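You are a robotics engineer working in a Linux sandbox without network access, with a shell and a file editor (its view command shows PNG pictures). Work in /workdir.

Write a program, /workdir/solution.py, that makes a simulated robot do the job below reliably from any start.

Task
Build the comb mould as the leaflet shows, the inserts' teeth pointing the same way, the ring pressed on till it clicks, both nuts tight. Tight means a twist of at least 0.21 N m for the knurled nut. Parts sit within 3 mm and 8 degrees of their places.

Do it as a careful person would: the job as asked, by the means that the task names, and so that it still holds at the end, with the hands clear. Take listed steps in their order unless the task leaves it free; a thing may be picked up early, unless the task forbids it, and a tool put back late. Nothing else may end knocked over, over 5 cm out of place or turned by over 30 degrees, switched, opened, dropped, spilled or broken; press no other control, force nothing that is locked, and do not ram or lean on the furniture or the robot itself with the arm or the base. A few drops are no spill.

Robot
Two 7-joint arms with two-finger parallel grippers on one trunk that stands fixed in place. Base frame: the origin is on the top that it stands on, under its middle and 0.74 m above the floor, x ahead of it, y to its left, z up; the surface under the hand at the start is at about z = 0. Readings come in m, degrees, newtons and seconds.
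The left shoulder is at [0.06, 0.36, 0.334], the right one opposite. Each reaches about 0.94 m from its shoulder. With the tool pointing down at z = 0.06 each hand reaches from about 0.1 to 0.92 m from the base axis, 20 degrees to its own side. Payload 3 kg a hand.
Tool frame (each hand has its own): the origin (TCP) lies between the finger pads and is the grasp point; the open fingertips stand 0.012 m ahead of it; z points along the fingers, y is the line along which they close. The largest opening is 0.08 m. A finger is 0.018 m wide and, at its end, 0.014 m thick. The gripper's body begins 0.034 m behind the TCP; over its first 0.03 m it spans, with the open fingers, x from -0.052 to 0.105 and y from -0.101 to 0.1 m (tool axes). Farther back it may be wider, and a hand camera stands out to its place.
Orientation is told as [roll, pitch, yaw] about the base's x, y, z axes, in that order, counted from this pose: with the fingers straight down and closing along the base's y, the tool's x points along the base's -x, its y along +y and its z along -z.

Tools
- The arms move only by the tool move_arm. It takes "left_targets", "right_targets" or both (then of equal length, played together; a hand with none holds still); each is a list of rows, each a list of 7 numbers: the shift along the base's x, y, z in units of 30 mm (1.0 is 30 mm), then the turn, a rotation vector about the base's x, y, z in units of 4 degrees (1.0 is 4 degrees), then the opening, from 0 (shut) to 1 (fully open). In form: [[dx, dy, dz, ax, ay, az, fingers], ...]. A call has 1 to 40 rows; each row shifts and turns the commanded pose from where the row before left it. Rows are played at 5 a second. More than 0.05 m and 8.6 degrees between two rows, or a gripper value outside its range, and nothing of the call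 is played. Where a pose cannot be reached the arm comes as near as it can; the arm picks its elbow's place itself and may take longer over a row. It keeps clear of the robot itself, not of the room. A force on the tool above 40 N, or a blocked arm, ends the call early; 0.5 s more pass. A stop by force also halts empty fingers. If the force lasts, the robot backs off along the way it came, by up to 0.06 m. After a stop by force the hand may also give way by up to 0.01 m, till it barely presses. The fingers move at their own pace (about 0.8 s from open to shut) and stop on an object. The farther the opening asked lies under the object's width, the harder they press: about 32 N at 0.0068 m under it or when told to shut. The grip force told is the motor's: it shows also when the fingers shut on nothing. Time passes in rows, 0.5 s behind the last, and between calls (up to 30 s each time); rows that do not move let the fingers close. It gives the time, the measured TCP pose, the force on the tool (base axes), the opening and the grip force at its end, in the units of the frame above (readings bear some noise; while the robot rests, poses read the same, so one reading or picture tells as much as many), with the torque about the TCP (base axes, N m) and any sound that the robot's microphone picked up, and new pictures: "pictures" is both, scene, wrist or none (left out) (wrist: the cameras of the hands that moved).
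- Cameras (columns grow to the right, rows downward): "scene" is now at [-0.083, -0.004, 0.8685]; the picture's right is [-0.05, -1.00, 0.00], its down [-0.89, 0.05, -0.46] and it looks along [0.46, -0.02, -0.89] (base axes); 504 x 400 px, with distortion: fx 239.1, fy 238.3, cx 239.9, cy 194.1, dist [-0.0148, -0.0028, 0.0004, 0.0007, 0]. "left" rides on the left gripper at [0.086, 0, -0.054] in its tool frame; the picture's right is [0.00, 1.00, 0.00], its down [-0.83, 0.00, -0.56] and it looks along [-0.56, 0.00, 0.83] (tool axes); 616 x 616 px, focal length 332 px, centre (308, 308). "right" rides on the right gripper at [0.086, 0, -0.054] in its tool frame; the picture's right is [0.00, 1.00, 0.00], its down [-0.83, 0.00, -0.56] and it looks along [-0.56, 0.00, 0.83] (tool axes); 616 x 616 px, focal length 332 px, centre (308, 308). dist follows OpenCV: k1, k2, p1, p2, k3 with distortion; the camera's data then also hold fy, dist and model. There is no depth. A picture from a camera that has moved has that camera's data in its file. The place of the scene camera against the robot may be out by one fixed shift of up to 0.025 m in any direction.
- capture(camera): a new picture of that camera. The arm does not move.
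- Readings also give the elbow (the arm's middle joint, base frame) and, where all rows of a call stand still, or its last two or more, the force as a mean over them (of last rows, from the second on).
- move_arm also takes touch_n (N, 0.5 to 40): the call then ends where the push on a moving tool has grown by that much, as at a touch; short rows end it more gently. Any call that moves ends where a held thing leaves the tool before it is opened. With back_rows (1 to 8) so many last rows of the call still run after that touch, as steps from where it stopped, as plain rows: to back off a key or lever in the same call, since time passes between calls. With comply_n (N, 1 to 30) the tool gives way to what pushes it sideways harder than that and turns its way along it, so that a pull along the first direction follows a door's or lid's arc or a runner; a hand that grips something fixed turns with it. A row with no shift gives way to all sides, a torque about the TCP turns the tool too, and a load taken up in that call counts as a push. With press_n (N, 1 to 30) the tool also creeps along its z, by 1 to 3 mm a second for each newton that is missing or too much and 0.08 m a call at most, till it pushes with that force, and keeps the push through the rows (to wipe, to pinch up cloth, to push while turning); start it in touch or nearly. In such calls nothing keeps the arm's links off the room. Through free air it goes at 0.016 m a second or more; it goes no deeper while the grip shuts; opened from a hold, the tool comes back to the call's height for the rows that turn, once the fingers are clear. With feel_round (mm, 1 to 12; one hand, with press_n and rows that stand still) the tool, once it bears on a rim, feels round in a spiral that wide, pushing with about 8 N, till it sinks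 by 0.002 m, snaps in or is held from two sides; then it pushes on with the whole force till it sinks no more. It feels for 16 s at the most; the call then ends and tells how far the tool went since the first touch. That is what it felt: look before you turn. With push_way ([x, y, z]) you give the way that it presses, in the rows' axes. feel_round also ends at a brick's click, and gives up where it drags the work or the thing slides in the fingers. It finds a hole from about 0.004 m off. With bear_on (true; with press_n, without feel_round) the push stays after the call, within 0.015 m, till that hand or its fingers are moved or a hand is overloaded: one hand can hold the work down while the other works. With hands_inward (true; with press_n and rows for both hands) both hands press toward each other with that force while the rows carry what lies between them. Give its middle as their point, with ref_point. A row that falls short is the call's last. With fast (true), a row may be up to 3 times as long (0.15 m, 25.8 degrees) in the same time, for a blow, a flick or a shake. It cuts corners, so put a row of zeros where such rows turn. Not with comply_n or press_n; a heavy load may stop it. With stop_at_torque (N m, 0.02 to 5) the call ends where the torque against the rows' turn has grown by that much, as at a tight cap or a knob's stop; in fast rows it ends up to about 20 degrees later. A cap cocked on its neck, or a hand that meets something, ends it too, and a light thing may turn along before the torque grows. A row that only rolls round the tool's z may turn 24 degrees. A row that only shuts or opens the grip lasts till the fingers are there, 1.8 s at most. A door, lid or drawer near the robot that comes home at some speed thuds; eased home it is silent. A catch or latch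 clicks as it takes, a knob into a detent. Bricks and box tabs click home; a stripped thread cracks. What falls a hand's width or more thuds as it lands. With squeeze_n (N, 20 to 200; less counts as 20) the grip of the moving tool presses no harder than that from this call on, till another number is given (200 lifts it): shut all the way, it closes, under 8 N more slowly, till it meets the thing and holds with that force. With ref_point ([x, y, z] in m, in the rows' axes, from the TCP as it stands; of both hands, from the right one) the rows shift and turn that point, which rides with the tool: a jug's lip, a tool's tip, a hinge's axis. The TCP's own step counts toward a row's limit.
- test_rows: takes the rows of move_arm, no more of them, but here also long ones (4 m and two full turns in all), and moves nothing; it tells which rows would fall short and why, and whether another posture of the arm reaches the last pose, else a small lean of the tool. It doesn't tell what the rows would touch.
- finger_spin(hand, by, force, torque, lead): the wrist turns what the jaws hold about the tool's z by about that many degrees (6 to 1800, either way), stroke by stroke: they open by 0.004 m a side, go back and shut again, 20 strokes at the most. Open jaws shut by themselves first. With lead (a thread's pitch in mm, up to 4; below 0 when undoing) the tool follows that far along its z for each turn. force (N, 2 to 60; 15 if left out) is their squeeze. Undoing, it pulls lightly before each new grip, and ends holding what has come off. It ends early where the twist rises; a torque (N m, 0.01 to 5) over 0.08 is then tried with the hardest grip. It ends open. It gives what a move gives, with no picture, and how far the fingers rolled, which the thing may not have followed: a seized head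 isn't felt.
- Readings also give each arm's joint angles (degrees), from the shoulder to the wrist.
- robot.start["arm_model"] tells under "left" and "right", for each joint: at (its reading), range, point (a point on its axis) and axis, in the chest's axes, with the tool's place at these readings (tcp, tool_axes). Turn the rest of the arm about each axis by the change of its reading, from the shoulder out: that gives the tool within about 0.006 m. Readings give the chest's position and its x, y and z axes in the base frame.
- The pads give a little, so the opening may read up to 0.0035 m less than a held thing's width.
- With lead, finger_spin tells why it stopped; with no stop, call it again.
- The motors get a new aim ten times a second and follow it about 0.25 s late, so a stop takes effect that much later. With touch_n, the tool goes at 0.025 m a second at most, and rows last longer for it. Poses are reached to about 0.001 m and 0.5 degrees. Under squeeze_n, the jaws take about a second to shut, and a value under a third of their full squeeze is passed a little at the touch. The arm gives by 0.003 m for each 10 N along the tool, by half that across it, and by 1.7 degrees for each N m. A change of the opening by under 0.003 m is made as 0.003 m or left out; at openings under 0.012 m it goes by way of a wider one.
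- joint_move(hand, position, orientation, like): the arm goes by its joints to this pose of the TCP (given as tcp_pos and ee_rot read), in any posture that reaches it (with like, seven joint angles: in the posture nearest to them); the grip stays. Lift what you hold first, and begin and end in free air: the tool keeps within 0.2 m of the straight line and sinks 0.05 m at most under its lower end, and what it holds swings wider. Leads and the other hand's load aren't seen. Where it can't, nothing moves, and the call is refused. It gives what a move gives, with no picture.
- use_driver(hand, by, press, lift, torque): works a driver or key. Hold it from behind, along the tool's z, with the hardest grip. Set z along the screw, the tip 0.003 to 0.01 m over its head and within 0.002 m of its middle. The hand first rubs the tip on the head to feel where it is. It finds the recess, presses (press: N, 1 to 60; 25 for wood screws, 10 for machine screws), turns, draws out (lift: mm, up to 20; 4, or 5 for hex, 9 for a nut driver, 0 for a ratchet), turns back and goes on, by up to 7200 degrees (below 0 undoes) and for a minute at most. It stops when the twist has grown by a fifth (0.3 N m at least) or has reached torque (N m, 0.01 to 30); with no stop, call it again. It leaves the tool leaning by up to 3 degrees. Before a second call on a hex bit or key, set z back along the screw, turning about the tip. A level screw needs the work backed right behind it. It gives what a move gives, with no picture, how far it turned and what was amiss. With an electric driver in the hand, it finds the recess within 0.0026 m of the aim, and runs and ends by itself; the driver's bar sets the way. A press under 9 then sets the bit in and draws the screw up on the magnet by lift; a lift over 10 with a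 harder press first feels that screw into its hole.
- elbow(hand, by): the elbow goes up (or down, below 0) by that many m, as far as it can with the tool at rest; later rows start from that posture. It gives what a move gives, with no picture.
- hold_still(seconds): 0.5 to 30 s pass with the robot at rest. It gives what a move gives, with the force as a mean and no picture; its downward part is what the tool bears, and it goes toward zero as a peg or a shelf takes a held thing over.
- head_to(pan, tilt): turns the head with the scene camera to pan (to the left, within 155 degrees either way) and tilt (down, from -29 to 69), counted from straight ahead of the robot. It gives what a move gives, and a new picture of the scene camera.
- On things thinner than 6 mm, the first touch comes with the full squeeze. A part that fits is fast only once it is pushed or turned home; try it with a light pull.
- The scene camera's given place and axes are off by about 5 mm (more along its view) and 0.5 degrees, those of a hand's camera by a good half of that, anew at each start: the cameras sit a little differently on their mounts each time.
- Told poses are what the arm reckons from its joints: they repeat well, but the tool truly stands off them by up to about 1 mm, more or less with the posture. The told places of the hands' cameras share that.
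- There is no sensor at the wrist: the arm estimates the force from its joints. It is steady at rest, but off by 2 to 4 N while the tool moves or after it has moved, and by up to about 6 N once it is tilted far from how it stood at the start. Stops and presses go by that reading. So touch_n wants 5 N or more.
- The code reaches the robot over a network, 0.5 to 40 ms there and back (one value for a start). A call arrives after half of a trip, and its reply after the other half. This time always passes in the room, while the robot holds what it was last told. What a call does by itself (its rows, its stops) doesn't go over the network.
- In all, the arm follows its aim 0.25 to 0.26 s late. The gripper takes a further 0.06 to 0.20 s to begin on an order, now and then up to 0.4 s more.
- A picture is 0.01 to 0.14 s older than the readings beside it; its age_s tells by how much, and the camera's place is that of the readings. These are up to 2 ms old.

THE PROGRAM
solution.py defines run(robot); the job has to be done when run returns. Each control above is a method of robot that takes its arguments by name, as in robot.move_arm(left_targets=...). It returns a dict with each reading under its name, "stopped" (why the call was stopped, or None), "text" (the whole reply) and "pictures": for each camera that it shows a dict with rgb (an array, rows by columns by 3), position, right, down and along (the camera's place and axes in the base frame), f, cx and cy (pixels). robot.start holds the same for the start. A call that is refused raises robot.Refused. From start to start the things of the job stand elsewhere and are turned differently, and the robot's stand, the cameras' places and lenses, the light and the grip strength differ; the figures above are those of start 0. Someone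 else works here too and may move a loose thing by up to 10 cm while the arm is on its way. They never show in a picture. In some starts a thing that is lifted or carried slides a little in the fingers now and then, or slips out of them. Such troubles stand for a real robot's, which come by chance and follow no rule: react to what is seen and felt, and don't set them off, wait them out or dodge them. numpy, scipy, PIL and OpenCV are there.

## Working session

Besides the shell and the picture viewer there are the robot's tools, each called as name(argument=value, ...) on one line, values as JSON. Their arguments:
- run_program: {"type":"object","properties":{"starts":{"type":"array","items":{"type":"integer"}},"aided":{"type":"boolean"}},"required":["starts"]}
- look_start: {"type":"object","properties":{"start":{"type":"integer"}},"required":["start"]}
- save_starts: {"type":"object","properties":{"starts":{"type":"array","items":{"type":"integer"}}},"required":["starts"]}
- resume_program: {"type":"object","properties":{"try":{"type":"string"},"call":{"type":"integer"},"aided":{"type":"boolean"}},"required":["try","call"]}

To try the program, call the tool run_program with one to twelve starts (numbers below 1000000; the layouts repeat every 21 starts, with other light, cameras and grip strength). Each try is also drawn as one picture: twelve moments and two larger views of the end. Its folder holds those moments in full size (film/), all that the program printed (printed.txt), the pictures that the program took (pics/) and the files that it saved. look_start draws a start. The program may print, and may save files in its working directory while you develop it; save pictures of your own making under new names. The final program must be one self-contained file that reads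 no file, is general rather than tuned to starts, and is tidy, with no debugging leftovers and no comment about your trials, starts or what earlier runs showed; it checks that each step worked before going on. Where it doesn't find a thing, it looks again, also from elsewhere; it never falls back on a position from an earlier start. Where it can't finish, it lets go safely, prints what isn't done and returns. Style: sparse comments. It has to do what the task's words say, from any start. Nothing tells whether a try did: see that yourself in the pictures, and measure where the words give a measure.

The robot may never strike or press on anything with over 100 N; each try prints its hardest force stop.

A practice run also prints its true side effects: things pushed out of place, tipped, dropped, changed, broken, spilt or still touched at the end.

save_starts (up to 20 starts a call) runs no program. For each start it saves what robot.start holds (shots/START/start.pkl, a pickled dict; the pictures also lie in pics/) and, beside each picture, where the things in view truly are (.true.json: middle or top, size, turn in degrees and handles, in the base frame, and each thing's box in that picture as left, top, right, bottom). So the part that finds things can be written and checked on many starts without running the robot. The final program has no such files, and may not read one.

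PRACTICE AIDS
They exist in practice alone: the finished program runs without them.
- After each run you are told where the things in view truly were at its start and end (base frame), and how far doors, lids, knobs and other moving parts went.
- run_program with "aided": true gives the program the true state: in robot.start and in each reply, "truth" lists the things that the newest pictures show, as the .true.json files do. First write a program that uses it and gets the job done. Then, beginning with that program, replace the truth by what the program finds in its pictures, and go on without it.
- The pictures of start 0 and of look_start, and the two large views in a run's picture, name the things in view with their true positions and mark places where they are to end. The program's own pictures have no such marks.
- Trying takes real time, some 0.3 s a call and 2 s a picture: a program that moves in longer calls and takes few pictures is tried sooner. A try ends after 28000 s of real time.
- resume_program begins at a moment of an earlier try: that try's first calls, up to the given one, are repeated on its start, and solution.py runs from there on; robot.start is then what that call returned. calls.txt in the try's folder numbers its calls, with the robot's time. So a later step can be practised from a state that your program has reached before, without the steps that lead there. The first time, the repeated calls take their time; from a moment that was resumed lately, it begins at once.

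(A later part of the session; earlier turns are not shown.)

```bash
cd /workdir && cat src/e_arm.py
```

```text
# ---------------------------------------------------------------- the robot's own shape

def hand_boxes(opening):
    """Pads, knuckles, palm, rear box, camera and its bracket, as (pose, half sizes) in the tool frame."""
    y = opening / 2 / MM
    boxes = [((0, s * (y + 7.2), 3), (9, 7.2, 9), 0) for s in (-1, 1)]
    boxes += [((0, s * (y + 15), -21), (11, 12, 15), 0) for s in (-1, 1)]
    boxes += [((0, 0, -74), (24, 102, 39), 0), ((-36, 0, -64), (16, 17, 18), 0),
              ((94, 0, -68), (14, 16, 14), -34), ((56, 0, -86), (30, 10, 6), -21)]
    return [(shift(*np.multiply(c, MM)) @ turn(y=pitch), np.multiply(half, MM)) for c, half, pitch in boxes]


def box_distance(T, half, points):
    """From boxes at the poses T (B, 4, 4) to the points (N, 3)."""
    d = np.abs((points - T[:, None, :3, 3]) @ T[:, :3, :3]) - half
    return np.linalg.norm(np.maximum(d, 0), axis=2) + np.minimum(d.max(2), 0)


def segment_distance(a, b, points):
    ab, ap = (b - a)[:, None], points - a[:, None]
    t = np.clip((ap * ab).sum(2) / ((ab * ab).sum(2) + 1e-12), 0, 1)
    return np.linalg.norm(ap - t[..., None] * ab, axis=2)


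def beads(a, b, radius, step=None):
    points = span(a, b, step or 0.7 * radius)
    return np.column_stack([points, np.full(len(points), radius)])


def box_beads(T, half, step):
    """Points on the top and the sides of a box, as spheres of no size."""
    points = grid(*(span(-h, h, step) for h in half))
    shell = ((np.abs(points) > half - 1e-6) & (np.sign(points) * T[2, :3] > -0.5)).any(1)
    return np.column_stack([apply(T, points[shell]), np.zeros(shell.sum())])


def thing_beads(thing):
    shape = thing.shape
    if thing.kind == "leaflet":
        points = shape.rows[:, :3]
    elif shape.round:
        rim = shape.hull()[::2]
        points = np.vstack([rim, rim[::2] * (0.4, 0.4, 1), (rim + np.roll(rim, 12, 0))[:12] / 2])
    else:
        return np.vstack([box_beads(T, half, 0.008) for T, half in thing.blocks()])
    return np.column_stack([apply(thing.pose, points), np.zeros(len(points))])


POST = np.vstack([beads((0, 0, 0), (0, 0, 0.035), 0.053, 0.012), beads((0, 0, 0.06), (0, 0, 0.08), 0.045),
                  beads((-0.07, 0, 0.105), (0.06, 0, 0.105), 0.026, 0.01),
                  beads((0.01, 0, 0.11), (-0.2, 0, 0.87), 0.033), [[-0.12, 0, 0.88, 0.1]]])
# Convex solids as rows (outward normal, offset): jamb, wall, sash and sill by the bench; the leaflet on its stand.
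JAMB = [(0, -1, 0, 0.437), (-1, 0, 0, -0.31), (1, 0, 0, 0.25)]
WALLS = [JAMB, [(0, -1, 0, 0.48)], [(0, -1, 0, 0.468), (-1, 0, 0, -0.3)],
         [(0, -1, 0, 0.395), (-1, 0, 0, -0.37), (0, 0, 1, -0.19)]]
EASEL = [(0, -0.882, 0.472, -0.0835), (1, 0, 0, -0.21), (-1, 0, 0, -0.21), (0, 1, 0, -0.097), (0, 0, 1, -0.266)]
PARK = np.radians([0, -40, 0, 115, 0, 105, 0])


class Chain:
    """One arm's kinematics, for many postures at once; angles in radians."""

    def __init__(self, model, chest):
        self.at = np.radians(model["at"])
        self.low, self.high = (np.radians(model["range"]) + np.radians([4, -4])).T
        self.low[3] = np.radians(33)
        frames = []
        for point, axis in zip(model["point"], unit(np.array(model["axis"]))):
            x = unit(np.cross(axis, np.eye(3)[np.abs(axis).argmin()]))
            frames.append(shift(*point))
            frames[-1][:3, :3] = np.column_stack([x, np.cross(axis, x), axis])
        frames.append(shift(*model["tcp"]))
        frames[-1][:3, :3] = Rotation.from_matrix(np.transpose(model["tool_axes"])).as_matrix()
        self.links = [chest @ frames[0]] + [inv(a) @ b for a, b in zip(frames, frames[1:])]
        self.shoulder, self.sense = self.links[0][:3, 3], np.sign(self.links[0][2, 2])
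        x, y, _ = self.shoulder
        self.pedestal = np.vstack([beads((x, y, 0), (x, y, 0.13), 0.099, 0.03), beads((x, y, 0.15), (x, y, 0.3), 0.087)]
                                  + [beads((x - 0.01, y + s, 0.01), (x - 0.12, y + s, 0.03), 0.07) for s in (-0.04, 0.04)])
        self.bad_postures = np.zeros((0, 7))

    def fence(self, planes):
        """Ends the first joint's range short of where the shoulder's cap would meet this solid."""
        q = np.outer(span(self.low[0], self.high[0], 0.01), np.eye(7)[0])
        caps = self.shoulder + 0.135 * np.sign(self.shoulder[1]) * self.frames(q)[:, 1, :3, 2]
        blocked = q[(caps @ planes[:, :3].T + planes[:, 3]).max(1) < 0.01, 0]
        self.low[0] = max([self.low[0], *blocked[blocked < 0] + 0.06])
        self.high[0] = min([self.high[0], *blocked[blocked > 0] - 0.06])

    def fenced(self, q):
        """The first joint's angles, kept the farther from its limits the more the robot's own choice of elbow strays."""
        stray = 0.2 * np.abs(q[:, 2]) + 0.25 * np.exp(-(q[:, 1] / 0.2) ** 2)
        return np.clip(q[:, 0], self.low[0] + stray, self.high[0] - stray)

    def shun(self, q):
        self.bad_postures = np.vstack([self.bad_postures, q])

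    def shunned(self, q):
        """Which postures are close to one that has led to trouble."""
        return (np.abs(np.atleast_2d(q)[:, None] - self.bad_postures).max(2) < 0.12).any(1)

    def frames(self, q):
        angle = np.atleast_2d(q) - self.at
        spin = np.tile(np.eye(4), (len(angle), 7, 1, 1))
        spin[..., 0, 0] = spin[..., 1, 1] = np.cos(angle)
        spin[..., 1, 0], spin[..., 0, 1] = np.sin(angle), -np.sin(angle)
        T, out = np.eye(4), []
        for j in range(7):
            T = T @ self.links[j] @ spin[:, j]
            out.append(T)
        return np.stack(out + [T @ self.links[7]], 1)

    def tool(self, q):
        return self.frames(q)[:, 7]

    def solve(self, goals, seed=None):
        """Postures for the tool poses, with the elbow upright or as in the seed, and which of them are valid."""
        if seed is None:
            away = goals[:, :2, 3] - self.shoulder[:2]
            heading = np.arctan2(away[:, 1], away[:, 0])
            yaw = np.arctan2(-goals[:, 0, 1], goals[:, 1, 1])
            q = np.tile(np.radians([0, 20, 0, 125, 0, 35, 0]), (len(goals), 1))
            q[:, 0] = np.clip(self.sense * heading, self.low[0], self.high[0])
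            q[:, 2], q[:, 6] = self.sense * heading - q[:, 0], self.sense * (heading - yaw)
        else:
            q = np.array(np.broadcast_to(seed, (len(goals), 7)))
        swivel, held_back = q[:, 2].copy(), np.zeros(len(q), bool)
        for i in range(26):
            F = self.frames(q)
            error = np.hstack([goals[:, :3, 3] - F[:, 7, :3, 3],
                               0.3 * rotvec_of(goals[:, :3, :3] @ F[:, 7, :3, :3].transpose(0, 2, 1))])
            axes = F[:, :7, :3, 2]
            J = np.concatenate([np.cross(axes, F[:, 7:, :3, 3] - F[:, :7, :3, 3]), 0.3 * axes], 2)
            J[held_back, 0] = 0
            hold = np.array([0, 0, 4e-3, 0, 3e-4, 0, 0]) * (i < 18)
            wish = np.zeros_like(q)
            wish[:, 2], wish[:, 4] = swivel - q[:, 2], -q[:, 4]
            step = np.linalg.solve(J @ J.transpose(0, 2, 1) + np.diag(hold + 2e-4),
                                   J @ error[..., None] + (hold * wish)[..., None])[..., 0]
            q += step / np.maximum(1, np.abs(step).max(1, keepdims=True) / 0.4)
            held_back |= self.fenced(q) != q[:, 0]
            q[:, :6] = np.clip(np.column_stack([self.fenced(q), q[:, 1:6]]), self.low[:6], self.high[:6])
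        if seed is None:
            middle = (self.low[6] + self.high[6]) / 2
            q[:, 6] = middle + wrap(q[:, 6] - middle, 2 * np.pi)
        return q, (np.linalg.norm(error, axis=1) < 1e-3) & (q[:, 6] > self.low[6]) & (q[:, 6] < self.high[6])

    @staticmethod
    def capsules(F):
        """Ends and radius of: shoulder, upper arm, elbow, forearm, wrist."""
        shoulder, upper, elbow, wrist, tool = (F[:, j, :3, 3] for j in (1, 2, 3, 5, 7))
        a2, a4, a5, a6, z = (F[:, j, :3, 2] for j in (1, 3, 4, 5, 7))
        back = a5 * np.sign(((elbow - wrist) * a5).sum(1, keepdims=True))
        return [(shoulder - 0.06 * a2, shoulder + 0.06 * a2, 0.068), (shoulder, upper, 0.06), (upper, elbow, 0.06),
                (elbow - 0.05 * a4, elbow + 0.05 * a4, 0.06), (wrist + 0.36 * back, wrist, 0.058),
                *[(wrist + 0.2 * back + s * 0.03 * a6, wrist + s * 0.07 * a6, 0.05) for s in (-1, 1)],
                (wrist, tool - 0.207 * z, 0.055), (tool - 0.155 * z, tool - 0.25 * z, 0.05),
                (tool - 0.14 * z, tool - 0.14 * z - 0.045 * (F[:, 7, :3, 0] + F[:, 7, :3, 1]), 0.028)]

    def beads(self, q):
        F = self.frames(q)
        parts = [beads(a[0], b[0], r + 0.012) for a, b, r in self.capsules(F)]
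        hand = [(-0.085, 0.085, 0, -0.07, 0.045), (-0.045, 0.045, 0, -0.01, 0.03), (0, 0, 0.09, -0.07, 0.03)]
        parts += [beads(*apply(F[0, 7], np.array([[x, y0, z], [x, y1, z]])), r) for y0, y1, x, z, r in hand]
        return np.vstack([self.pedestal, *parts])


class Space:
    """What one arm has to keep clear of."""

    def __init__(self, chain, solids, cloud, floor):
        self.chain, self.solids, self.cloud, self.floor = chain, solids, cloud, floor

    def near(self, places, radius, cloud):
        low, high = places.min(0) - radius - 0.06, places.max(0) + radius + 0.06
        return cloud[((cloud[:, :3] + cloud[:, 3:] > low) & (cloud[:, :3] - cloud[:, 3:] < high)).all(1)]

    def from_solids(self, points):
        return np.min([(points @ planes[:, :3].T + planes[:, 3]).max(-1) for planes in self.solids], (0, -1))

    def hand_room(self, tools, boxes, floor=True):
        """Least distance, up to 0.06 m, from the boxes that ride with the tool to anything."""
        room = np.full(len(tools), 0.06)
        everything = np.vstack([self.cloud, self.chain.pedestal])
        for local, half in boxes:
            T = tools @ local
            corners = apply(T, CORNERS * half)
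            room = np.minimum(room, self.from_solids(corners))
            if floor:
                room = np.minimum(room, corners[..., 2].min(1) - self.floor)
            cloud = self.near(corners.reshape(-1, 3), 0, everything)
            if len(cloud):
                room = np.minimum(room, (box_distance(T, half, cloud[:, :3]) - cloud[:, 3]).min(1))
        return room

    def link_room(self, F):
        room = np.full(len(F), 0.06)
        for k, (a, b, radius) in list(enumerate(self.chain.capsules(F)))[1:]:
            ends = np.stack([a, b], 1)
            room = np.minimum(room, self.from_solids(ends) - radius)
            cloud = np.vstack([self.cloud, self.chain.pedestal]) if k > 6 else self.cloud
            cloud = self.near(ends.reshape(-1, 3), radius, cloud)
            if len(cloud):
                room = np.minimum(room, (segment_distance(a, b, cloud[:, :3]) - cloud[:, 3]).min(1) - radius)
        return room

    def room(self, q, boxes):
        F = self.chain.frames(q)
        room = np.concatenate([np.minimum(self.hand_room(f[:, 7], boxes), self.link_room(f))
                               for f in np.split(F, range(24, len(F), 24))])
        return np.where(self.chain.shunned(q), np.minimum(room, 0.004), room)

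    def edge_free(self, a, b, boxes, margin, ends):
        """Is the straight way between two postures clear? Close to the route's ends it may be as tight as they are."""
        q = np.linspace(a, b, int(np.abs(b - a) @ (0.6, 0.6, 0.3, 0.4, 0.2, 0.2, 0.12) / 0.02) + 3)
        need = np.full(len(q), margin)
        for end, room in ends:
            need = np.minimum(need, room - 0.002 + 0.04 * np.maximum(np.abs(q - end).max(1) - 0.05, 0))
        return bool((self.room(q, boxes) >= need).all())

    def route(self, start, goal, boxes, margin, low=False):
        """Postures that lead from start to goal, found in a lazily checked road map."""
        chain = self.chain
        ends = list(zip((start, goal), self.room(np.array([start, goal]), boxes)))
        if ends[1][1] < -0.002:
            return None
        if self.edge_free(start, goal, boxes, margin, ends):
            return [goal]
        rng = np.random.default_rng(0)
        for scatter in (0.0, 0.1, 0.25):
            t, rise, sideways = grid(np.linspace(0, 1, 5), (0.03, 0.06, 0.1, 0.16, 0.24, 0.34), (0, 1)).T
            seeds = start + t[:, None] * (goal - start)
            poses = chain.tool(seeds)
            inward = unit(np.array([0.45, 0.0]) - poses[:, :2, 3])
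            poses[:, :2, 3] += sideways[:, None] * (0.08 * inward + scatter * rng.normal(size=inward.shape))
            poses[:, 2, 3] += rise
            nodes, valid = chain.solve(poses, seeds)
            nodes = nodes[valid]
            nodes = np.vstack([start, goal, nodes[self.room(nodes, boxes) > margin]]) if len(nodes) else [start, goal]
            way = self.cheapest(np.array(nodes), lambda a, b: self.edge_free(a, b, boxes, margin, ends), low)
            if way:
                return way
        return None

    def cheapest(self, nodes, free, low):
        height = self.chain.tool(nodes)[:, 2, 3]
        cost = np.linalg.norm((nodes[:, None] - nodes) * (1, 1, 1, 1, 0.5, 0.5, 0.3), axis=2) + 0.15
        cost *= 1 + 6 * low * (height[:, None] + height)
        reached, queue = {}, [(0.0, 0.0, 0, 0)]
        for _ in range(400):
            while queue and queue[0][2] in reached:
                heapq.heappop(queue)
            if not queue:
                return None
            _, so_far, node, before = heapq.heappop(queue)
            if node and not free(nodes[before], nodes[node]):
                continue
            reached[node] = reached[before] + [nodes[node]] if node else []
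            if node == 1:
                return reached[1]
            for k in set(range(len(nodes))) - set(reached):
                total = so_far + cost[node, k]
                heapq.heappush(queue, (total + 1.5 * cost[k, 1] * (k != 1), total, k, node))
        return None
```

```bash
cd /workdir && cat src/c_vision.py
```

```text
# ---------------------------------------------------------------- pictures

class Thing:
    """A part or a fixture. Its stance tells how it lies on its footing, the frame under its middle."""

    def __init__(self, kind, pose, shape=None, stance=UPRIGHT):
        self.kind, self.pose, self.shape, self.stance = kind, pose, shape or SHAPES[kind], stance
        self.seated = self.lost = self.staged = False

    @property
    def footing(self):
        return self.pose @ inv(self.stance)

    @property
    def extent(self):
        return np.abs(self.stance[:3, :3]) @ self.shape.size

    @property
    def upright(self):
        return self.stance[2, 2] > 0.99

    @property
    def spins(self):
        return self.shape.round and abs(self.stance[2, 2]) > 0.99

    @property
    def leans(self):
        return tilt_of(self.footing) > 4

    @property
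    def on_bench(self):
        return self.footing[2, 3] < 0.004 and not self.leans

    def bottom(self, pose=None):
        return apply(self.pose if pose is None else pose, self.shape.hull())[:, 2].min()

    def level(self):
        if not self.leans:
            self.pose = flat(self.footing, self.footing[2, 3]) @ self.stance

    def take_stance(self):
        """Takes the stance that is nearest to how it lies."""
        poses = [self.pose] + [self.pose @ shift(z=self.shape.size[2]) @ turn(x=180)] * (180 not in self.shape.tilts)
        options = itertools.product(spun(poses, self.shape.period, 3), self.shape.stances())
        self.pose, self.stance = max(options, key=lambda option: option[0][2, :3] @ option[1][2, :3])

    def blocks(self):
        return [(self.pose @ shift(*b[:3]), b[3:]) for b in self.shape.boxes]


def behind(points, camera, half):
    """Which points a box around the origin hides from the camera."""
    with np.errstate(all="ignore"):
        t0, t1 = (-half - points) / (camera - points), (half - points) / (camera - points)
    enter, leave = np.minimum(t0, t1).max(1), np.maximum(t0, t1).min(1)
    return (enter < leave) & (leave > 0.01) & (enter < 1)


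class Eye:
    """How a camera truly sits against its told place."""

    def __init__(self):
        self.error, self.sighted = np.zeros(6), np.zeros(6)

    def sight(self, views):
        self.error[:3] -= finger_offset(views) @ views[0].mount[:3, :3]
        self.sighted = self.error.copy()


class View:
    def __init__(self, picture, eye, mount=None, opening=0.08):
        self.eye, self.mount = eye, mount
        self.told = np.eye(4)
        axes = np.array([picture[k] for k in ("right", "down", "along")]).T
        self.told[:3, :3] = Rotation.from_matrix(axes).as_matrix()
        self.told[:3, 3] = picture["position"]
        self.focal = np.array([picture["f"], picture.get("fy", picture["f"])])
        self.middle = np.array([picture["cx"], picture["cy"]]) - 0.5
        self.radial = picture.get("dist", [0, 0])[:2]
        self.rgb = np.ascontiguousarray(picture["rgb"], np.uint8)
        self.tool = None if mount is None else self.told @ inv(mount)
        self.blind = [] if mount is None else [(self.tool @ T, half) for T, half in hand_boxes(opening)[:5]]
        self.cached_field = None

    @property
    def pose(self):
        return self.told @ nudge(self.eye.error)

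    def project(self, points):
        pose = self.pose
        c = (points - pose[:3, 3]) @ pose[:3, :3]
        uv = c[..., :2] / np.maximum(c[..., 2:], 1e-3)
        r2 = np.minimum((uv ** 2).sum(-1, keepdims=True), 3.0)
        return uv * (1 + self.radial[0] * r2 + self.radial[1] * r2 ** 2) * self.focal + self.middle

    def inside(self, uv, border=5):
        return ((uv > border) & (uv < np.array(self.rgb.shape[1::-1]) - 1 - border)).all(-1)

    def sample(self, uv, image=None):
        image = self.rgb.astype(np.float32) if image is None else image
        flat_uv = np.clip(uv.reshape(-1, 2), -9, 9999).astype(np.float32)
        count = len(flat_uv)
        padded = np.resize(flat_uv, (count // 1024 + 1, 1024, 2))
        out = cv2.remap(image, padded, None, cv2.INTER_LINEAR)
        return out.reshape(padded.size // 2, -1)[:count].reshape(*uv.shape[:-1], -1)

    def sees(self, points, blocks=()):
        """Which points lie in the picture with neither the hand nor a block before them."""
        seen = self.inside(self.project(points))
        camera = self.pose[:3, 3]
        for T, half in [*self.blind, *blocks]:
            seen[seen] = ~behind((points[seen] - T[:3, 3]) @ T[:3, :3], (camera - T[:3, 3]) @ T[:3, :3], half)
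        return seen

    def shrunk(self, factor):
        small = copy.copy(self)
        small.rgb = cv2.resize(self.rgb, None, fx=1 / factor, fy=1 / factor, interpolation=cv2.INTER_AREA)
        small.focal, small.middle, small.cached_field = self.focal / factor, (self.middle + 0.5) / factor - 0.5, None
        return small

    def keep_yellow(self):
        """Turns the picture into one of how yellow things are, which leaves only a spring's outline."""
        level = np.clip(yellowness(cv2.GaussianBlur(self.rgb.astype(np.float32), (0, 0), 1)) / 0.35, 0, 1)
        self.rgb, self.cached_field = np.dstack([30 + 200 * level] * 3).astype(np.uint8), None

    @property
    def field(self):
        if self.cached_field is None:
            self.cached_field = direction_field(self.rgb, 1.0)
        return self.cached_field


def yellowness(rgb):
    return (rgb[..., :2].min(2) - rgb[..., 2]) / (rgb.mean(2) + 20)


def direction_field(image, blur):
    """Edge direction as a doubled-angle vector that is about 1 long on any clear edge."""
    level = cv2.GaussianBlur(np.log(image.astype(np.float32) + 20), (0, 0), 0.7)
    gu, gv = (cv2.Sobel(level, cv2.CV_32F, *d, scale=1 / 8) for d in ((1, 0), (0, 1)))
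    tensor = np.dstack([(gu * gu - gv * gv).sum(2), 2 * (gu * gv).sum(2), (gu * gu + gv * gv).sum(2)])
    tensor = cv2.GaussianBlur(tensor, (0, 0), blur)
    around = cv2.GaussianBlur(tensor[..., 2], (0, 0), 3 * blur)
    return tensor[..., :2] / (0.75 * tensor[..., 2] + 0.5 * around + 0.035 ** 2)[..., None]


def outline(view, thing, others=()):
    """The thing's edge points that the view can show: places and tangents in its own frame, weights."""
    rows, camera = thing.shape.rows, (inv(thing.pose) @ view.pose)[:3, 3]
    to_camera, tangents, normals = unit(camera - rows[:, :3]), rows[:, 3:6], rows[:, 6:12].reshape(-1, 2, 3)
    points = rows[:, :3] + rows[:, 12:13] * unit(np.cross(tangents, to_camera))
    rod = ~normals.any((1, 2))
    seen = np.where(rod, np.abs(to_camera[:, 2]) < 0.97, (normals @ to_camera[..., None]).max((1, 2)) > 0.12)
    for box in thing.shape.boxes:
        apart = seen & (np.abs(rows[:, :3] - box[:3]) > box[3:] + 0.6 * MM).any(1)
        half = box[3:] * ((0.87, 0.87, 1) if thing.shape.round else 1)
        seen[apart] = ~behind(points[apart] - box[:3], camera - box[:3], half)
    blocks = [b for o in others if o is not thing and gap(o.pose, thing.pose) < 0.4 for b in o.blocks()]
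    seen[seen] = view.sees(apply(thing.pose, points[seen]), blocks)
    clear = rod | ((normals @ thing.pose[2, :3]).max(1) > 0.4)
    return points[seen], tangents[seen], (rows[:, 13] * np.where(clear, 1.0, 0.3))[seen]


def image_edges(view, pose, points, tangents):
    uv = view.project(apply(pose, points))
    along = unit(view.project(apply(pose, points + tangents * 1e-4)) - uv)
    return uv, np.stack([-along[..., 1], along[..., 0]], -1)


def edge_scores(views, thing, poses, others=(), most=120):
    """How well the pictures' edge directions agree with the thing at each of the poses."""
    total, weights = np.zeros(len(poses)), 1e-9
    for view in views:
        points, tangents, weight = outline(view, thing, others)
        if len(points) < 8:
            continue
        pick = np.linspace(0, len(points) - 1, min(most, len(points))).astype(int)
        for start in range(0, len(poses), 2000):
            uv, n = image_edges(view, poses[start:start + 2000], points[pick], tangents[pick])
            f = view.sample(uv, view.field)
            match = f[..., 0] * (n[..., 0] ** 2 - n[..., 1] ** 2) + f[..., 1] * 2 * n[..., 0] * n[..., 1]
            total[start:start + 2000] += match @ weight[pick] * len(points) / len(pick)
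        weights += weight.sum()
    return total / weights


def pose_grid(pose, reach, step, swing=0.0, turn_step=1.0):
    offsets = np.arange(-round(reach / step), round(reach / step) + 1) * step
    turns = np.arange(-round(swing / turn_step), round(swing / turn_step) + 1) * turn_step
    return placed(pose, grid(offsets, offsets, turns))


def placed(frame, xy_yaw):
    T = np.tile(np.eye(4), (len(xy_yaw), 1, 1))
    T[:, :2, 3] = xy_yaw[:, :2]
    T[:, :3, :3] = Rotation.from_euler("z", xy_yaw[:, 2:], degrees=True).as_matrix()
    return frame @ T


def search(views, thing, reach, swing=0.0, others=()):
    """Moves the thing on its footing's plane to where it matches best."""
    distance = min(np.linalg.norm(v.pose[:3, 3] - thing.pose[:3, 3]) / v.focal[0] for v in views)
    step = max(2 * distance, reach / 15)
    turn_step = np.degrees(2 * step / np.hypot(*thing.extent[:2]))
    poses = pose_grid(thing.footing, reach, step, 0 if thing.spins else swing, turn_step) @ thing.stance
    scores = edge_scores(views, thing, poses, others)
    thing.pose = poses[scores.argmax()]
    return scores.max()


def free_search(views, thing, others):
    """Moves the thing to the best match nearby, however it may lean: random tries, ever closer around the best."""
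    rng, middle, size = np.random.default_rng(0), shift(*thing.shape.boxes[0, :3]), np.linalg.norm(thing.shape.size)
    best = (thing.pose @ middle)[None]
    for scale in (1, 0.6, 0.35, 0.2, 0.12, 0.07):
        noise = rng.normal(size=(4000, 6)) * scale
        tries = best[rng.integers(len(best), size=len(noise))]
        tries[:, :3, 3] += noise[:, :3] * (0.004 + 0.08 * size)
        tries[:, :3, :3] = Rotation.from_rotvec(noise[:, 3:] * 0.3).as_matrix() @ tries[:, :3, :3]
        coarse = [view.shrunk(max(1, round(scale * (1 + 30 * size)))) for view in views]
        best = tries[np.argsort(-edge_scores(coarse, thing, tries @ inv(middle), others, most=50))[:30]]
        thing.pose = best[0] @ inv(middle)


def find_edges(view, uv, normal, reach):
    """Offset along each normal to the nearest strong edge, its strength and which side is brighter."""
    s = np.arange(-reach - 2, reach + 2.1, 0.5)
    across = np.array([-1.2, 0, 1.2])[:, None, None, None] * (normal[:, ::-1] * (1, -1))[:, None]
    profile = view.sample(uv[:, None] + s[:, None] * normal[:, None] + across).mean(0)
    slope = 2 * ndimage.gaussian_filter1d(profile, 1.2, axis=1, order=1)
    strength = np.linalg.norm(slope, axis=2)
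    peak = (strength[:, 1:-1] > strength[:, :-2]) & (strength[:, 1:-1] >= strength[:, 2:]) & (abs(s[1:-1]) <= reach)
    k = (peak * np.sqrt(strength[:, 1:-1]) * np.exp(-(s[1:-1] / reach) ** 2)).argmax(1) + 1
    i = np.arange(len(uv))
    a, b, c = strength[i, k - 1], strength[i, k], strength[i, k + 1]
    offset = s[k] + 0.25 * (a - c) / np.minimum(a - 2 * b + c, -1e-6) * peak[i, k - 1]
    clear = peak[i, k - 1] * b / np.sqrt(profile[i, k].mean(1) + 20)
    return offset, clear, np.sign(slope[i, k].sum(1))


def sigma(xy, z, tilt, yaw):
    return np.array([xy * MM, xy * MM, z * MM, *np.radians([tilt, tilt, yaw])])


ON_BENCH, ON_MOULD = sigma(20, 0.4, 0.1, 10), sigma(20, 2, 3, 10)
EYE_SIGMA = sigma(0.3, 0.3, 0.3, 0.3)


def fit(views, things, others=(), spread=ON_BENCH, axes=UPRIGHT, eyes=(), reaches=(4, 3, 2, 2, 1.5, 1.5)):
    """Fits the poses, and the given eyes, to the pictures' edges; gives each thing's share of matched edge.

    The spread is how far a pose may be off at the outset, along and about the given axes.
    """
    anchors = [t.pose for t in things]
    count = 6 * (len(things) + len(eyes))
    scales = [np.kron(np.eye(2), axes[:3, :3].T @ a[:3, :3]) / spread[:, None] for a in anchors]
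    stiff = block_diag(*[s.T @ s for s in scales], *[np.diag(EYE_SIGMA ** -2)] * len(eyes))
    for reach in reaches:
        H, g, tally = np.zeros((count, count)), np.zeros(count), np.zeros((len(things), 2))
        for (k, thing), view in itertools.product(enumerate(things), views):
            points, tangents, weight = outline(view, thing, others)
            if len(points) < 8:
                continue
            uv, normal = image_edges(view, thing.pose, points, tangents)
            offset, clear, bright = find_edges(view, uv, normal, reach)
            good = clear ** 2 / (clear ** 2 + 0.4 ** 2)
            tally[k] += (weight * good) @ np.exp(-offset ** 2 / 2), weight.sum()
            to_camera = inv(view.pose) @ thing.pose
            c = apply(to_camera, points)
            pull = np.column_stack([normal, -(normal * c[:, :2]).sum(1) / c[:, 2]]) * view.focal[0] / c[:, 2:]
            own = pull @ to_camera[:3, :3]
            J, columns = [own, np.cross(points, own)], list(range(6 * k, 6 * k + 6))
            if view.eye in eyes:
                J += [-pull, -np.cross(c, pull)]
                columns += list(6 * (len(things) + eyes.index(view.eye)) + np.arange(6))
            J = np.hstack(J)
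            w = weight * good / (1 + (offset / (0.4 * reach)) ** 2) ** 2
            # Glare shifts all edges of a thing towards their dark side; that shift is solved for and dropped.
            glare = np.column_stack([J, offset]).T @ (w * bright)
            norm = w.sum() + 4
            H[np.ix_(columns, columns)] += J.T @ (J * w[:, None]) - np.outer(glare[:-1], glare[:-1]) / norm
            g[columns] += J.T @ (w * offset) - glare[:-1] * glare[-1] / norm
        off = [inv(a) @ t.pose for a, t in zip(anchors, things)]
        off = np.concatenate([np.r_[D[:3, 3], rotvec_of(D)] for D in off] + [e.error - e.sighted for e in eyes])
        steps = np.linalg.solve(H + stiff, g - stiff @ off).reshape(-1, 6)
        for thing, step in zip(things, steps):
            thing.pose = thing.pose @ nudge(step)
        for eye, step in zip(eyes, steps[len(things):]):
            eye.error = eye.error + step
    return tally[:, 0] / (tally[:, 1] + 5)
```

```bash
cd /workdir && cat src/d_find.py; cat exp/debug.py exp/drop.py
```

```text
# ---------------------------------------------------------------- finding things

FOUND, SURE, GROOVED = 0.5, 0.75, 0.4
INSERTS = ("brass", "copper")


def plane(xs, ys, z):
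    return np.dstack([*np.meshgrid(xs, ys, indexing="ij"), np.full((len(xs), len(ys)), z)])


def find_bench(view):
    """The frame between the two taped squares; its y runs towards the wall or away from it."""
    step = 4 * MM
    xs, ys = np.arange(-0.3, 1.3, step), np.arange(-0.8, 0.9, step)
    yellow = yellowness(view.sample(view.project(plane(xs, ys, 0.0))))
    tape = np.clip(yellow - cv2.medianBlur(yellow, 5), -0.1, 0.25)
    tape = cv2.GaussianBlur(tape, (0, 0), 0.8)
    side = Shape(0, 0, 0, step=8).frame(280, 280, 0).rows[:, :3]
    lines = np.vstack([side + (x, 0, 0) for x in (-0.252, 0.252)])
    best = (-1, None)
    for yaw in np.arange(0, 180, 0.75):
        kernel = np.zeros((221, 221), np.float32)
        kernel[tuple((apply(turn(z=yaw), lines)[:, :2] / step + 110.5).astype(int).T)] = 1 / len(lines)
        scores = cv2.filter2D(tape, -1, kernel, borderType=cv2.BORDER_CONSTANT)
        i, j = np.unravel_index(scores.argmax(), scores.shape)
        best = max(best, (scores[i, j], planar(xs[i], ys[j], yaw)), key=lambda b: b[0])
    return best[1]


def find_leaflet(view, bench):
    """Match, the leaflet, and the bench frame turned so that its y runs towards the wall."""
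    found = []
    for frame in (bench, bench @ turn(z=180)):
        leaflet = Thing("leaflet", frame @ shift(0, 0.27), leaflet_shape())
        places = grid(np.arange(-0.4, 0.4, 0.006), np.arange(0.15, 0.36, 0.006), np.arange(-15, 16, 1.5))
        poses = placed(frame, places)
        in_sight = view.inside(view.project(apply(poses, leaflet.shape.rows[::8, :3]))).mean(1)
        share = len(outline(view, leaflet)[0]) / len(leaflet.shape.rows)
        scores = edge_scores([view], leaflet, poses, most=90) * np.minimum(in_sight, share)
        leaflet.pose = poses[scores.argmax()]
        found.append((scores.max(), leaflet, frame))
    return max(found, key=lambda f: f[0])


def finger_offset(views):
    """Where a hand's open fingers show, against where they should, in the tool frame."""
    mean = copy.copy(views[0])
    mean.rgb = np.mean([v.rgb for v in views], 0).astype(np.uint8)
    mean.told, mean.blind, mean.cached_field = mean.mount, [], None
    fingers = Thing("fingers", np.eye(4), fingers_shape())
    for reach, step in ((12, 1.0), (1.2, 0.15)):
        offsets = grid(*[span(-reach, reach, step) * MM] * 3)
        poses = np.tile(fingers.pose, (len(offsets), 1, 1))
        poses[:, :3, 3] += offsets
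        fingers.pose = poses[edge_scores([mean], fingers, poses, most=70).argmax()]
    return fingers.pose[:3, 3]


def level_field(views, xs, ys, z, blocks):
    """The views' mean edge direction on a level plane, as complex numbers."""
    points, total, count = plane(xs, ys, z), 0, 0.7
    for view in views:
        coarse = points[::8, ::8].reshape(-1, 3)
        seen = view.sees(coarse, blocks) & (unit(view.pose[:3, 3] - coarse)[:, 2] > 0.5)
        seen = ndimage.binary_erosion(seen.reshape(points[::8, ::8].shape[:2]), border_value=1)
        weight = np.kron(seen, np.ones((8, 8), np.float32))[:len(xs), :len(ys)]
        field = np.zeros(weight.shape, np.complex64)
        for part in ndimage.find_objects(weight.astype(int)):
            f = direction_field(view.sample(view.project(points[part])), 1.0)
            field[part] = -f[..., 0] + 1j * f[..., 1]
        total, count = total + field * weight, count + weight
    return total / count


def upper_face(thing):
    """The edges of the thing's widest upper face on its footing: places, tangents and weights."""
    rows, stance = thing.shape.rows, thing.stance
    rows = rows[(rows[:, 6:12].reshape(-1, 2, 3) @ stance[2, :3]).max(1) > 0.99]
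    tangents = rows[:, 3:6] @ stance[:3, :3].T
    places = apply(stance, rows[:, :3]) + rows[:, 12:13] * np.cross(tangents, Z)
    widest = np.abs(places[:, 2] - places[np.hypot(*places.T[:2]).argmax(), 2]) < 1.2 * MM
    return places[widest], tangents[widest], rows[widest, 13] / rows[widest, 13].sum()


def face_poses(views, thing, spots, others, most):
    """Where, in the region of these spots on one level, the thing's upper face shows best."""
    places, tangents, weights = upper_face(thing)
    step, level = (1 if thing.shape.round else 2) * MM, spots[0, 2]
    half = int(np.hypot(*thing.extent[:2]) / 2 / step) + 2
    xs, ys = (np.arange(a.min() - 0.005 - half * step, a.max() + 0.005 + half * step, step) for a in spots.T[:2])
    size = [fft.next_fast_len(len(a)) for a in (xs, ys)]
    screens = [b for o in others if o.kind == "leaflet" for b in o.blocks()]
    spectrum = fft.fft2(level_field(views, xs, ys, level + places[0, 2], screens).astype(np.complex64), size)
    best, best_yaw = np.full(size, -1.0), np.zeros(size)
    for yaw in np.arange(0, 1 if thing.spins else thing.shape.period if thing.upright else 360, 80 / half):
        kernel = np.zeros(size, np.complex64)
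        np.add.at(kernel, tuple(np.round(apply(turn(z=yaw), places)[:, :2] / step).astype(int).T),
                  -(apply(turn(z=yaw), tangents) @ (1, 1j, 0)) ** 2 * weights)
        scores = fft.ifft2(spectrum * fft.fft2(kernel).conj()).real
        best_yaw[scores > best], best = yaw, np.maximum(best, scores)
    best = best[half:len(xs) - half, half:len(ys) - half]
    i, j = np.nonzero((best == ndimage.maximum_filter(best, half)) & (best > 0.1))
    order = np.argsort(-best[i, j])[:most]
    i, j = i[order] + half, j[order] + half
    return placed(shift(z=level), np.column_stack([xs[i], ys[j], best_yaw[i, j]])) @ thing.stance


def busy_spots(views, spots, others, most):
    """Those places near the spots, on their level and clear of the others, around which most edges run all ways."""
    low, high = spots.min(0), spots.max(0)
    spots = grid(span(low[0], high[0], 0.005), span(low[1], high[1], 0.005), [low[2]])
    blocks = [(T, half + (0.005, 0.005, 0)) for o in others for T, half in o.blocks()]
    points, total, count = spots + 0.008 * Z, 0, 0.7
    for view in views:
        mixed = cv2.GaussianBlur(np.linalg.norm(view.field, axis=2), (0, 0), 7) \
            - np.linalg.norm(cv2.GaussianBlur(view.field, (0, 0), 7), axis=2)
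        seen = view.sees(points, blocks) & (unit(view.pose[:3, 3] - points)[:, 2] > 0.5)
        total, count = total + view.sample(view.project(points), mixed)[:, 0] * seen, count + seen
    worth, chosen = total / count, []
    while len(chosen) < most and worth.max() > 0.02:
        chosen.append(spots[worth.argmax()])
        worth[np.linalg.norm(spots - chosen[-1], axis=1) < 0.018] = 0
    return chosen


def lying_pose(views, thing, spot, others):
    """Where near the spot a round thing on its side matches best."""
    thing.pose, tries = shift(*spot) @ thing.stance, []
    views = best_views(views, thing, others, 3)
    for yaw in range(0, 360 if 180 in thing.shape.tilts else 180, 15):
        footing = planar(*spot[:2], yaw, spot[2])
        thing.pose, poses = footing @ thing.stance, pose_grid(footing, 0.012, 0.0012) @ thing.stance
        scores = edge_scores(views, thing, poses, others, most=50)
        tries.append((scores.max(), poses[scores.argmax()]))
    return max(tries, key=lambda t: t[0])[1]


def best_views(views, thing, others, most=5):
    worth = [len(outline(v, thing, others)[0]) * (v.pose[2, 3] - thing.pose[2, 3])
             / np.linalg.norm(v.pose[:3, 3] - thing.pose[:3, 3]) ** 2 for v in views]
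    return [views[k] for k in np.argsort(worth)[::-1][:most] if worth[k] > 0.3 * max(worth)]


def groove_match(views, kind, pose):
    """How well the dark marks on an insert's face agree with this kind's grooves."""
    points, scores = apply(pose, INSERT_FACE + span(-1.5, 1.5, 0.5)[:, None, None] * X * MM), []
    for view in views:
        seen = view.sees(points[3])
        if seen.mean() > 0.6:
            light = np.log(view.sample(view.project(points[:, seen])).sum(2) + 30 + 1e-3 * points[:, seen, 0])
            scores.append(-np.corrcoef(light, SHAPES[kind].grooves[seen])[-1, :-1].min())
    return np.mean(scores or [0.0])


def overlap(a, b):
    """Do the two stand on one level, with the middle of one lying on the other?"""
    return abs(a.footing[2, 3] - b.footing[2, 3]) < 0.008 and any(
        (np.abs((inv(s.footing) @ t.footing)[:2, 3]) < s.extent[:2] / 2 + 0.3 * t.extent[:2].min()).all()
        for s, t in ((a, b), (b, a)))


def buried(thing, others):
    """Would the thing reach into the bench, or its middle lie inside or under one of the other blocks?"""
    middle = apply(thing.pose, thing.shape.size[None] * Z / 2)
    bodies = [o.blocks()[0] for o in others if not o.shape.round]
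    places = [(apply(inv(T), middle)[0], half) for T, half in bodies]
    covered = any((np.abs(p[:2]) < half[:2]).all() and p[2] < half[2] - 3 * MM for p, half in places)
    return covered or thing.bottom() < -5 * MM


def confirm(views, thing, others, **how):
    """Fits the thing and rates the result; what is truly there gets more than FOUND."""
    match = fit(views, [thing], others, **how)[0]
    return (match + edge_scores(views, thing, thing.pose[None], others)[0]) / 2


def rate(views, thing, others):
    """Fits and rates a guess at a thing; standing upright speaks for it."""
    views = [] if buried(thing, others) or any(overlap(thing, o) for o in others) else best_views(views, thing, others)
    if not views:
        return 0.0
    search(views, thing, 0.005, 0, others)
    rating = confirm(views, thing, others, spread=ON_BENCH if thing.on_bench else ON_MOULD)
    if rating > FOUND and thing.upright and thing.kind in INSERTS:
        match = {kind: groove_match(views, kind, thing.pose) for kind in INSERTS}
        return rating + 0.2 if match[thing.kind] == max(match.values()) > GROOVED else 0.0
    return rating + 0.05 * thing.upright * (rating > FOUND)


def guesses(views, kind, spots, others, fallen):
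    """Rated guesses at a thing of this kind among the spots; standing upright unless it may have fallen."""
    things, levels = [], spots[:, 2].round(3)
    for level in np.unique(levels):
        here = spots[levels == level]
        most = min(len(here), 12)
        for stance in SHAPES[kind].stances() if fallen else [UPRIGHT]:
            guess = Thing(kind, stance, stance=stance)
            if guess.shape.round and not guess.spins:
                poses = [lying_pose(views, guess, spot, others) for spot in busy_spots(views, here, others, most)]
            else:
                poses = face_poses(views, guess, here, others, most)
            if guess.upright and kind in INSERTS:
                poses = spun(poses, 180)
            things += [Thing(kind, pose, stance=stance) for pose in poses]
    rated = sorted(((rate(views, thing, others), thing) for thing in things), key=lambda guess: -guess[0])
    if fallen and kind != "base" and rated and rated[0][0] < SURE:
        for leaning in [copy.copy(thing) for _, thing in rated[:6]]:
            free_search(best_views(views, leaning, others, 4), leaning, others)
            body = shift(*leaning.shape.boxes[0, :3])
            for guess in leaning, Thing(kind, leaning.pose @ body @ turn(x=180) @ inv(body)):
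                guess.take_stance()
                rated.append((rate(views, guess, others) - 0.1, guess))
    return rated


def recognise(views, kinds, spots, others, fallen=False):
    """Those of the wanted kinds that rest among the spots: first the blocks, then the small round parts."""
    found = []
    for small in (False, True):
        group = [kind for kind in dict.fromkeys(kinds) if SHAPES[kind].round == small]
        rated = sorted((g for kind in group for g in guesses(views, kind, spots, others + found, fallen)), key=lambda g: -g[0])
        for rating, thing in rated:
            wanted = kinds.count(thing.kind) > sum(t.kind == thing.kind for t in found)
            if rating > FOUND and wanted and not any(overlap(thing, t) for t in found):
                found.append(thing)
        for kind in group: note("recognise", kind, [("+" * (t in found), round(float(r), 2), int(tilt_of(t.stance)), (t.footing[:3, 3] * 1e3).astype(int).tolist()) for r, t in rated if t.kind == kind][:kinds.count(kind) + 2])
    return found


import pickle,time,os,traceback,base64
np.set_printoptions(precision=1,suppress=True,linewidth=170)
_CROPS=[]; _LOG=[]; _NOTES=[]; _N=[0]; _STATES={}; _ON=[False]
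def _fmt(x):
    if isinstance(x,np.ndarray) and x.shape==(4,4): return '(%.1f %.1f %.1f|%.1f %.1f %.1f)'%(*x[:3,3]*1e3,*np.degrees(rotvec_of(x)))
    return '%.3g'%x if isinstance(x,float) else str(x)
_T=[0]; _Q={}; _TRUTH={}
def note(*a): _NOTES.append('%d %.0fs '%(_N[0],_T[0])+' '.join(map(_fmt,a)))
_print=print
def print(*a): note('PRINT',*a); _print(_N[0],*a)
def checkpoint(cell,step):
    T=cell.things; idx=lambda t:None if t is None else [x is t for x in T].index(True)
    _STATES[_N[0]]=dict(step=STEPS.index(step),things=[(t.kind,t.pose,t.stance,t.seated,t.lost) for t in T],
        tape=cell.tape.pose,leaflet=cell.leaflet.pose,model=cell.robot.start['arm_model'],
        arms=[dict(error=a.eye.error,sighted=a.eye.sighted,load=idx(a.load),grasp=a.grasp and tuple(a.grasp)[1:],
                   own={k:getattr(a,k) for k in ('bias','fingers','parked','aim','mount','grip')}) for a in cell.arms])
    note('checkpoint',step.kind)
def _restore(robot,S):
    robot.start=dict(robot.start,arm_model=S['model'])
    pic=dict(right=[1,0,0],down=[0,1,0],along=[0,0,1],position=[0,0,0],f=1,cx=1,cy=1,rgb=np.zeros((4,4,3)))
    robot.start['pictures']=dict(left=pic,right=pic); c=Cell(robot); T=[]
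    c.tape=Thing('tape',S['tape'],tape_shape()); c.leaflet=Thing('leaflet',S['leaflet'],leaflet_shape()); c.surveyed=True
    for k,p,st,se,m in S['things']:
        t=Thing(k,p,stance=UPRIGHT if st is None else st); t.seated=se; T.append(t); c.things.append(t); t.lost=m
        if k=='base': c.base=t
    for a,d in zip(c.arms,S['arms']):
        a.eye.error,a.eye.sighted=d['error'],d['sighted']; a.__dict__.update(d['own']); a.read(robot.start)
        a.load=None if d['load'] is None else T[d['load']]; a.grasp=d['grasp'] and Grasp(a,*d['grasp'])
    for a in c.arms: a.chain.fence(JAMB@inv(c.tape.pose))
    _ON[0]=True
    return c
def _overlay(view,t,others,size=250):
    uv=np.clip(view.project(apply(t.pose,t.shape.rows[:,:3])),0,615); c=(uv.max(0)+uv.min(0))/2
    r=np.ptp(uv,axis=0).max()/2+22; s=size/2/r
    M=np.array([[-s,0,size/2+s*c[0]],[0,-s,size/2+s*c[1]]])
    im=cv2.warpAffine(view.rgb,M,(size,size),flags=cv2.INTER_CUBIC); im=(255*(im/255.)**.65).astype('u1')
    for q in view.project(apply(t.pose,outline(view,t,others)[0]))@M[:,:2].T+M[:,2]: cv2.circle(im,tuple((q*16).astype(int)),9,(255,0,255),-1,cv2.LINE_AA,4)
    return im
_confirm=confirm
def _pack(v): return dict(call=getattr(v,'call',0),told=v.told,mount=v.mount,blind=v.blind,error=v.eye.error.copy(),focal=v.focal,middle=v.middle)
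def confirm(views,thing,others,**how):
    before=thing.pose.copy(); r=_confirm(views,thing,others,**how)
    if _ON[0]:
        _LOG.append(dict(call=_N[0],kind=thing.kind,stance=thing.stance,before=before,after=thing.pose.copy(),rating=r,how=how,views=[_pack(v) for v in views],others=[(o.kind,o.pose.copy()) for o in others if o is not thing]))
        if 'spread' in how and 'axes' not in how and how['spread'][0]>.004 and 'reaches' in how: note('see',thing.kind,'%.2f'%r,thing.pose[:3,3]*1e3)
    return r
_look=Arm.look
def _lk(self):
    v=_look(self); v.call=_N[0]; return v
Arm.look=_lk
_survey=Cell.survey
def _sv(self):
    _survey(self); _ON[0]=True; note('found',len(self.things),[(a.eye.error[:3]*1e3,a.bias[:3,3]*1e3) for a in self.arms]); return True
Cell.survey=_sv
_CELL=[None]; _init=Cell.__init__
def _in(self,r): _CELL[0]=self; _init(self,r)
Cell.__init__=_in
class _Count:
    def __init__(s,r): s._r=r; s.start=r.start; s.Refused=r.Refused
    def __getattr__(s,k):
        f=getattr(s._r,k)
        def g(**a):
            _N[0]+=1; r=f(**a); _T[0]=r.get('time_s',_T[0])
            st=r.get('stopped') or ''
            if k=='capture': _TRUTH[_N[0]]=r.get('truth')
            if k=='joint_move':
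                got=np.array(r[a['hand']+'_joint angles'])
                if np.abs(got-a['like']).max()>7: note('stopped DEVIATES',a['hand'],'from',_Q.get(a['hand']),'asked',np.array(a['like']),'got',got)
            for h in HANDS:
                if h+'_joint angles' in r: _Q[h]=np.array(r[h+'_joint angles'])
            if st and (not ('touch_n' in a or 'press_n' in a or k=='finger_spin') or any(w in st for w in ('limit','blocked','40 N'))): note('stopped',k,{x:a[x] for x in ('touch_n','press_n') if x in a},st[:170],r.get('left_joint angles'),r.get('right_joint angles'))
            if 'left_joint angles' in r and _CELL[0] and hasattr(_CELL[0],'arms') and r['left_joint angles'][0]>np.degrees(_CELL[0].arms[0].chain.high[0])+2.5: note('stopped J1',k,r['left_joint angles'])
            extra=[l for l in r.get('text','').split('\n') if 'sound' in l or 'heard' in l]
            if extra: note('SOUND',extra)
            return r
        return g
_run=run
_RESUME=None
def _experiment(cell,S): build(cell,STEPS[S['step']:])
def run(robot):
    t=time.time(); robot=_Count(robot)
    try:
        if _RESUME:
            _N[0],S=pickle.loads(base64.b64decode(_RESUME)); _experiment(_restore(robot,S),S)
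        else: _run(robot)
    except SystemExit: pass
    except Exception: print(traceback.format_exc()[-700:])
    _print('done',[t.kind[:3] for t in _CELL[0].things if not t.seated],[t.kind for t in _CELL[0].things if t.lost])
    pickle.dump((_LOG,_STATES),open('log.pkl','wb')); open('notes.txt','w').write('\n'.join(_NOTES)+'\n'); _print('real s',round(time.time()-t))

# test fixture: lets parts go on the way, to practise the recovery
_DROPPED=set(); _STOCK=[0]
_KINDS=None
_bring=bring_over
def bring_over(cell,plan,step,views):
    arm,th=plan.grasp.arm,plan.thing
    rng=np.random.default_rng(int(abs(cell.arms[0].eye.error[0])*1e9)+STEPS.index(step)+100*len(_DROPPED))
    if id(th) not in _DROPPED and (_KINDS is None or th.kind in _KINDS) and rng.random()<_SHARE:
        _DROPPED.add(id(th)); arm.rise()
        goal=tool_over_seat(cell,plan,step,OVER_STUDS-step.z*MM); sp=cell.space(arm)
        for i in range(40):
            d=turn(z=rng.uniform(0,360))[:3,0]; r=rng.uniform(.02,.17); v=rng.uniform(.01,.035)
            z=0 if r<.12 else -rng.uniform(0,.04)
            P=np.array([shift(*(d*(r+v*(2-k))+Z*z))@goal for k in range(6)]); q,ok=arm.chain.solve(P)
            if ok.all() and sp.room(q,arm.boxes()).min()>.012 and abs(q[:,2]).max()<.1: break
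        else: return _bring(cell,plan,step,views)
        arm.travel(q[0]); w=(arm.grasp.width+.008)/.08
        arm.load=None; arm.fingers=w*.08
        arm.call('move_arm',None,**{arm.name+'_targets':[[*map(float,-d*v/.03),0,0,0,0 if k<2 else w] for k in range(5)]})
        th.pose=P[2]@arm.grip; note('SLIP test',th.kind,(inv(cell.base.pose)@th.pose)[:3,3]*1e3,v*5)
        cell.lose(th,'was let go')
    return _bring(cell,plan,step,views)
_stock=Cell.take_stock
def _ts(self,views,spots):
    lost=[t for t in self.things if t.lost]
    data=dict(spots=spots,lost=[(t.kind,t.pose) for t in lost],others=[(t.kind,t.pose,t.stance,t.seated) for t in self.obstacles()],
        views=[dict(_pack(v),jpg=cv2.imencode('.jpg',v.rgb,[1,97])[1]) for v in views])
    data['truth']=[_TRUTH.get(v.call) for v in views]
    _stock(self,views,spots)
    data['after']=[(t.kind,t.pose,t.stance,t.lost) for t in lost]
    for t in lost:
        if not t.lost: note('FOUND',t.kind,'stance',round(tilt_of(t.stance)),'lean',round(tilt_of(t.footing)),(inv(self.base.pose)@t.footing)[:3,3]*1e3)
    if _STOCK[0]<40: pickle.dump(data,open('stock_%04d.pkl'%_N[0],'wb')); _STOCK[0]+=1
Cell.take_stock=_ts
_look_for=Cell.look_for
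_FAILS=[0]
def _lf(self,thing,more):
    r=_look_for(self,thing,more); _FAILS[0]+=not r
    if _FAILS[0]>1: print("can't be found"); raise SystemExit
    return r
Cell.look_for=_lf
_clearing_plan=clearing_plan
def clearing_plan(cell,thing):
    r=_clearing_plan(cell,thing); note('CLEAR',r and r.thing.kind)
    if not r: print('no hand'); raise SystemExit
    return r
_SHARE=0.5
```

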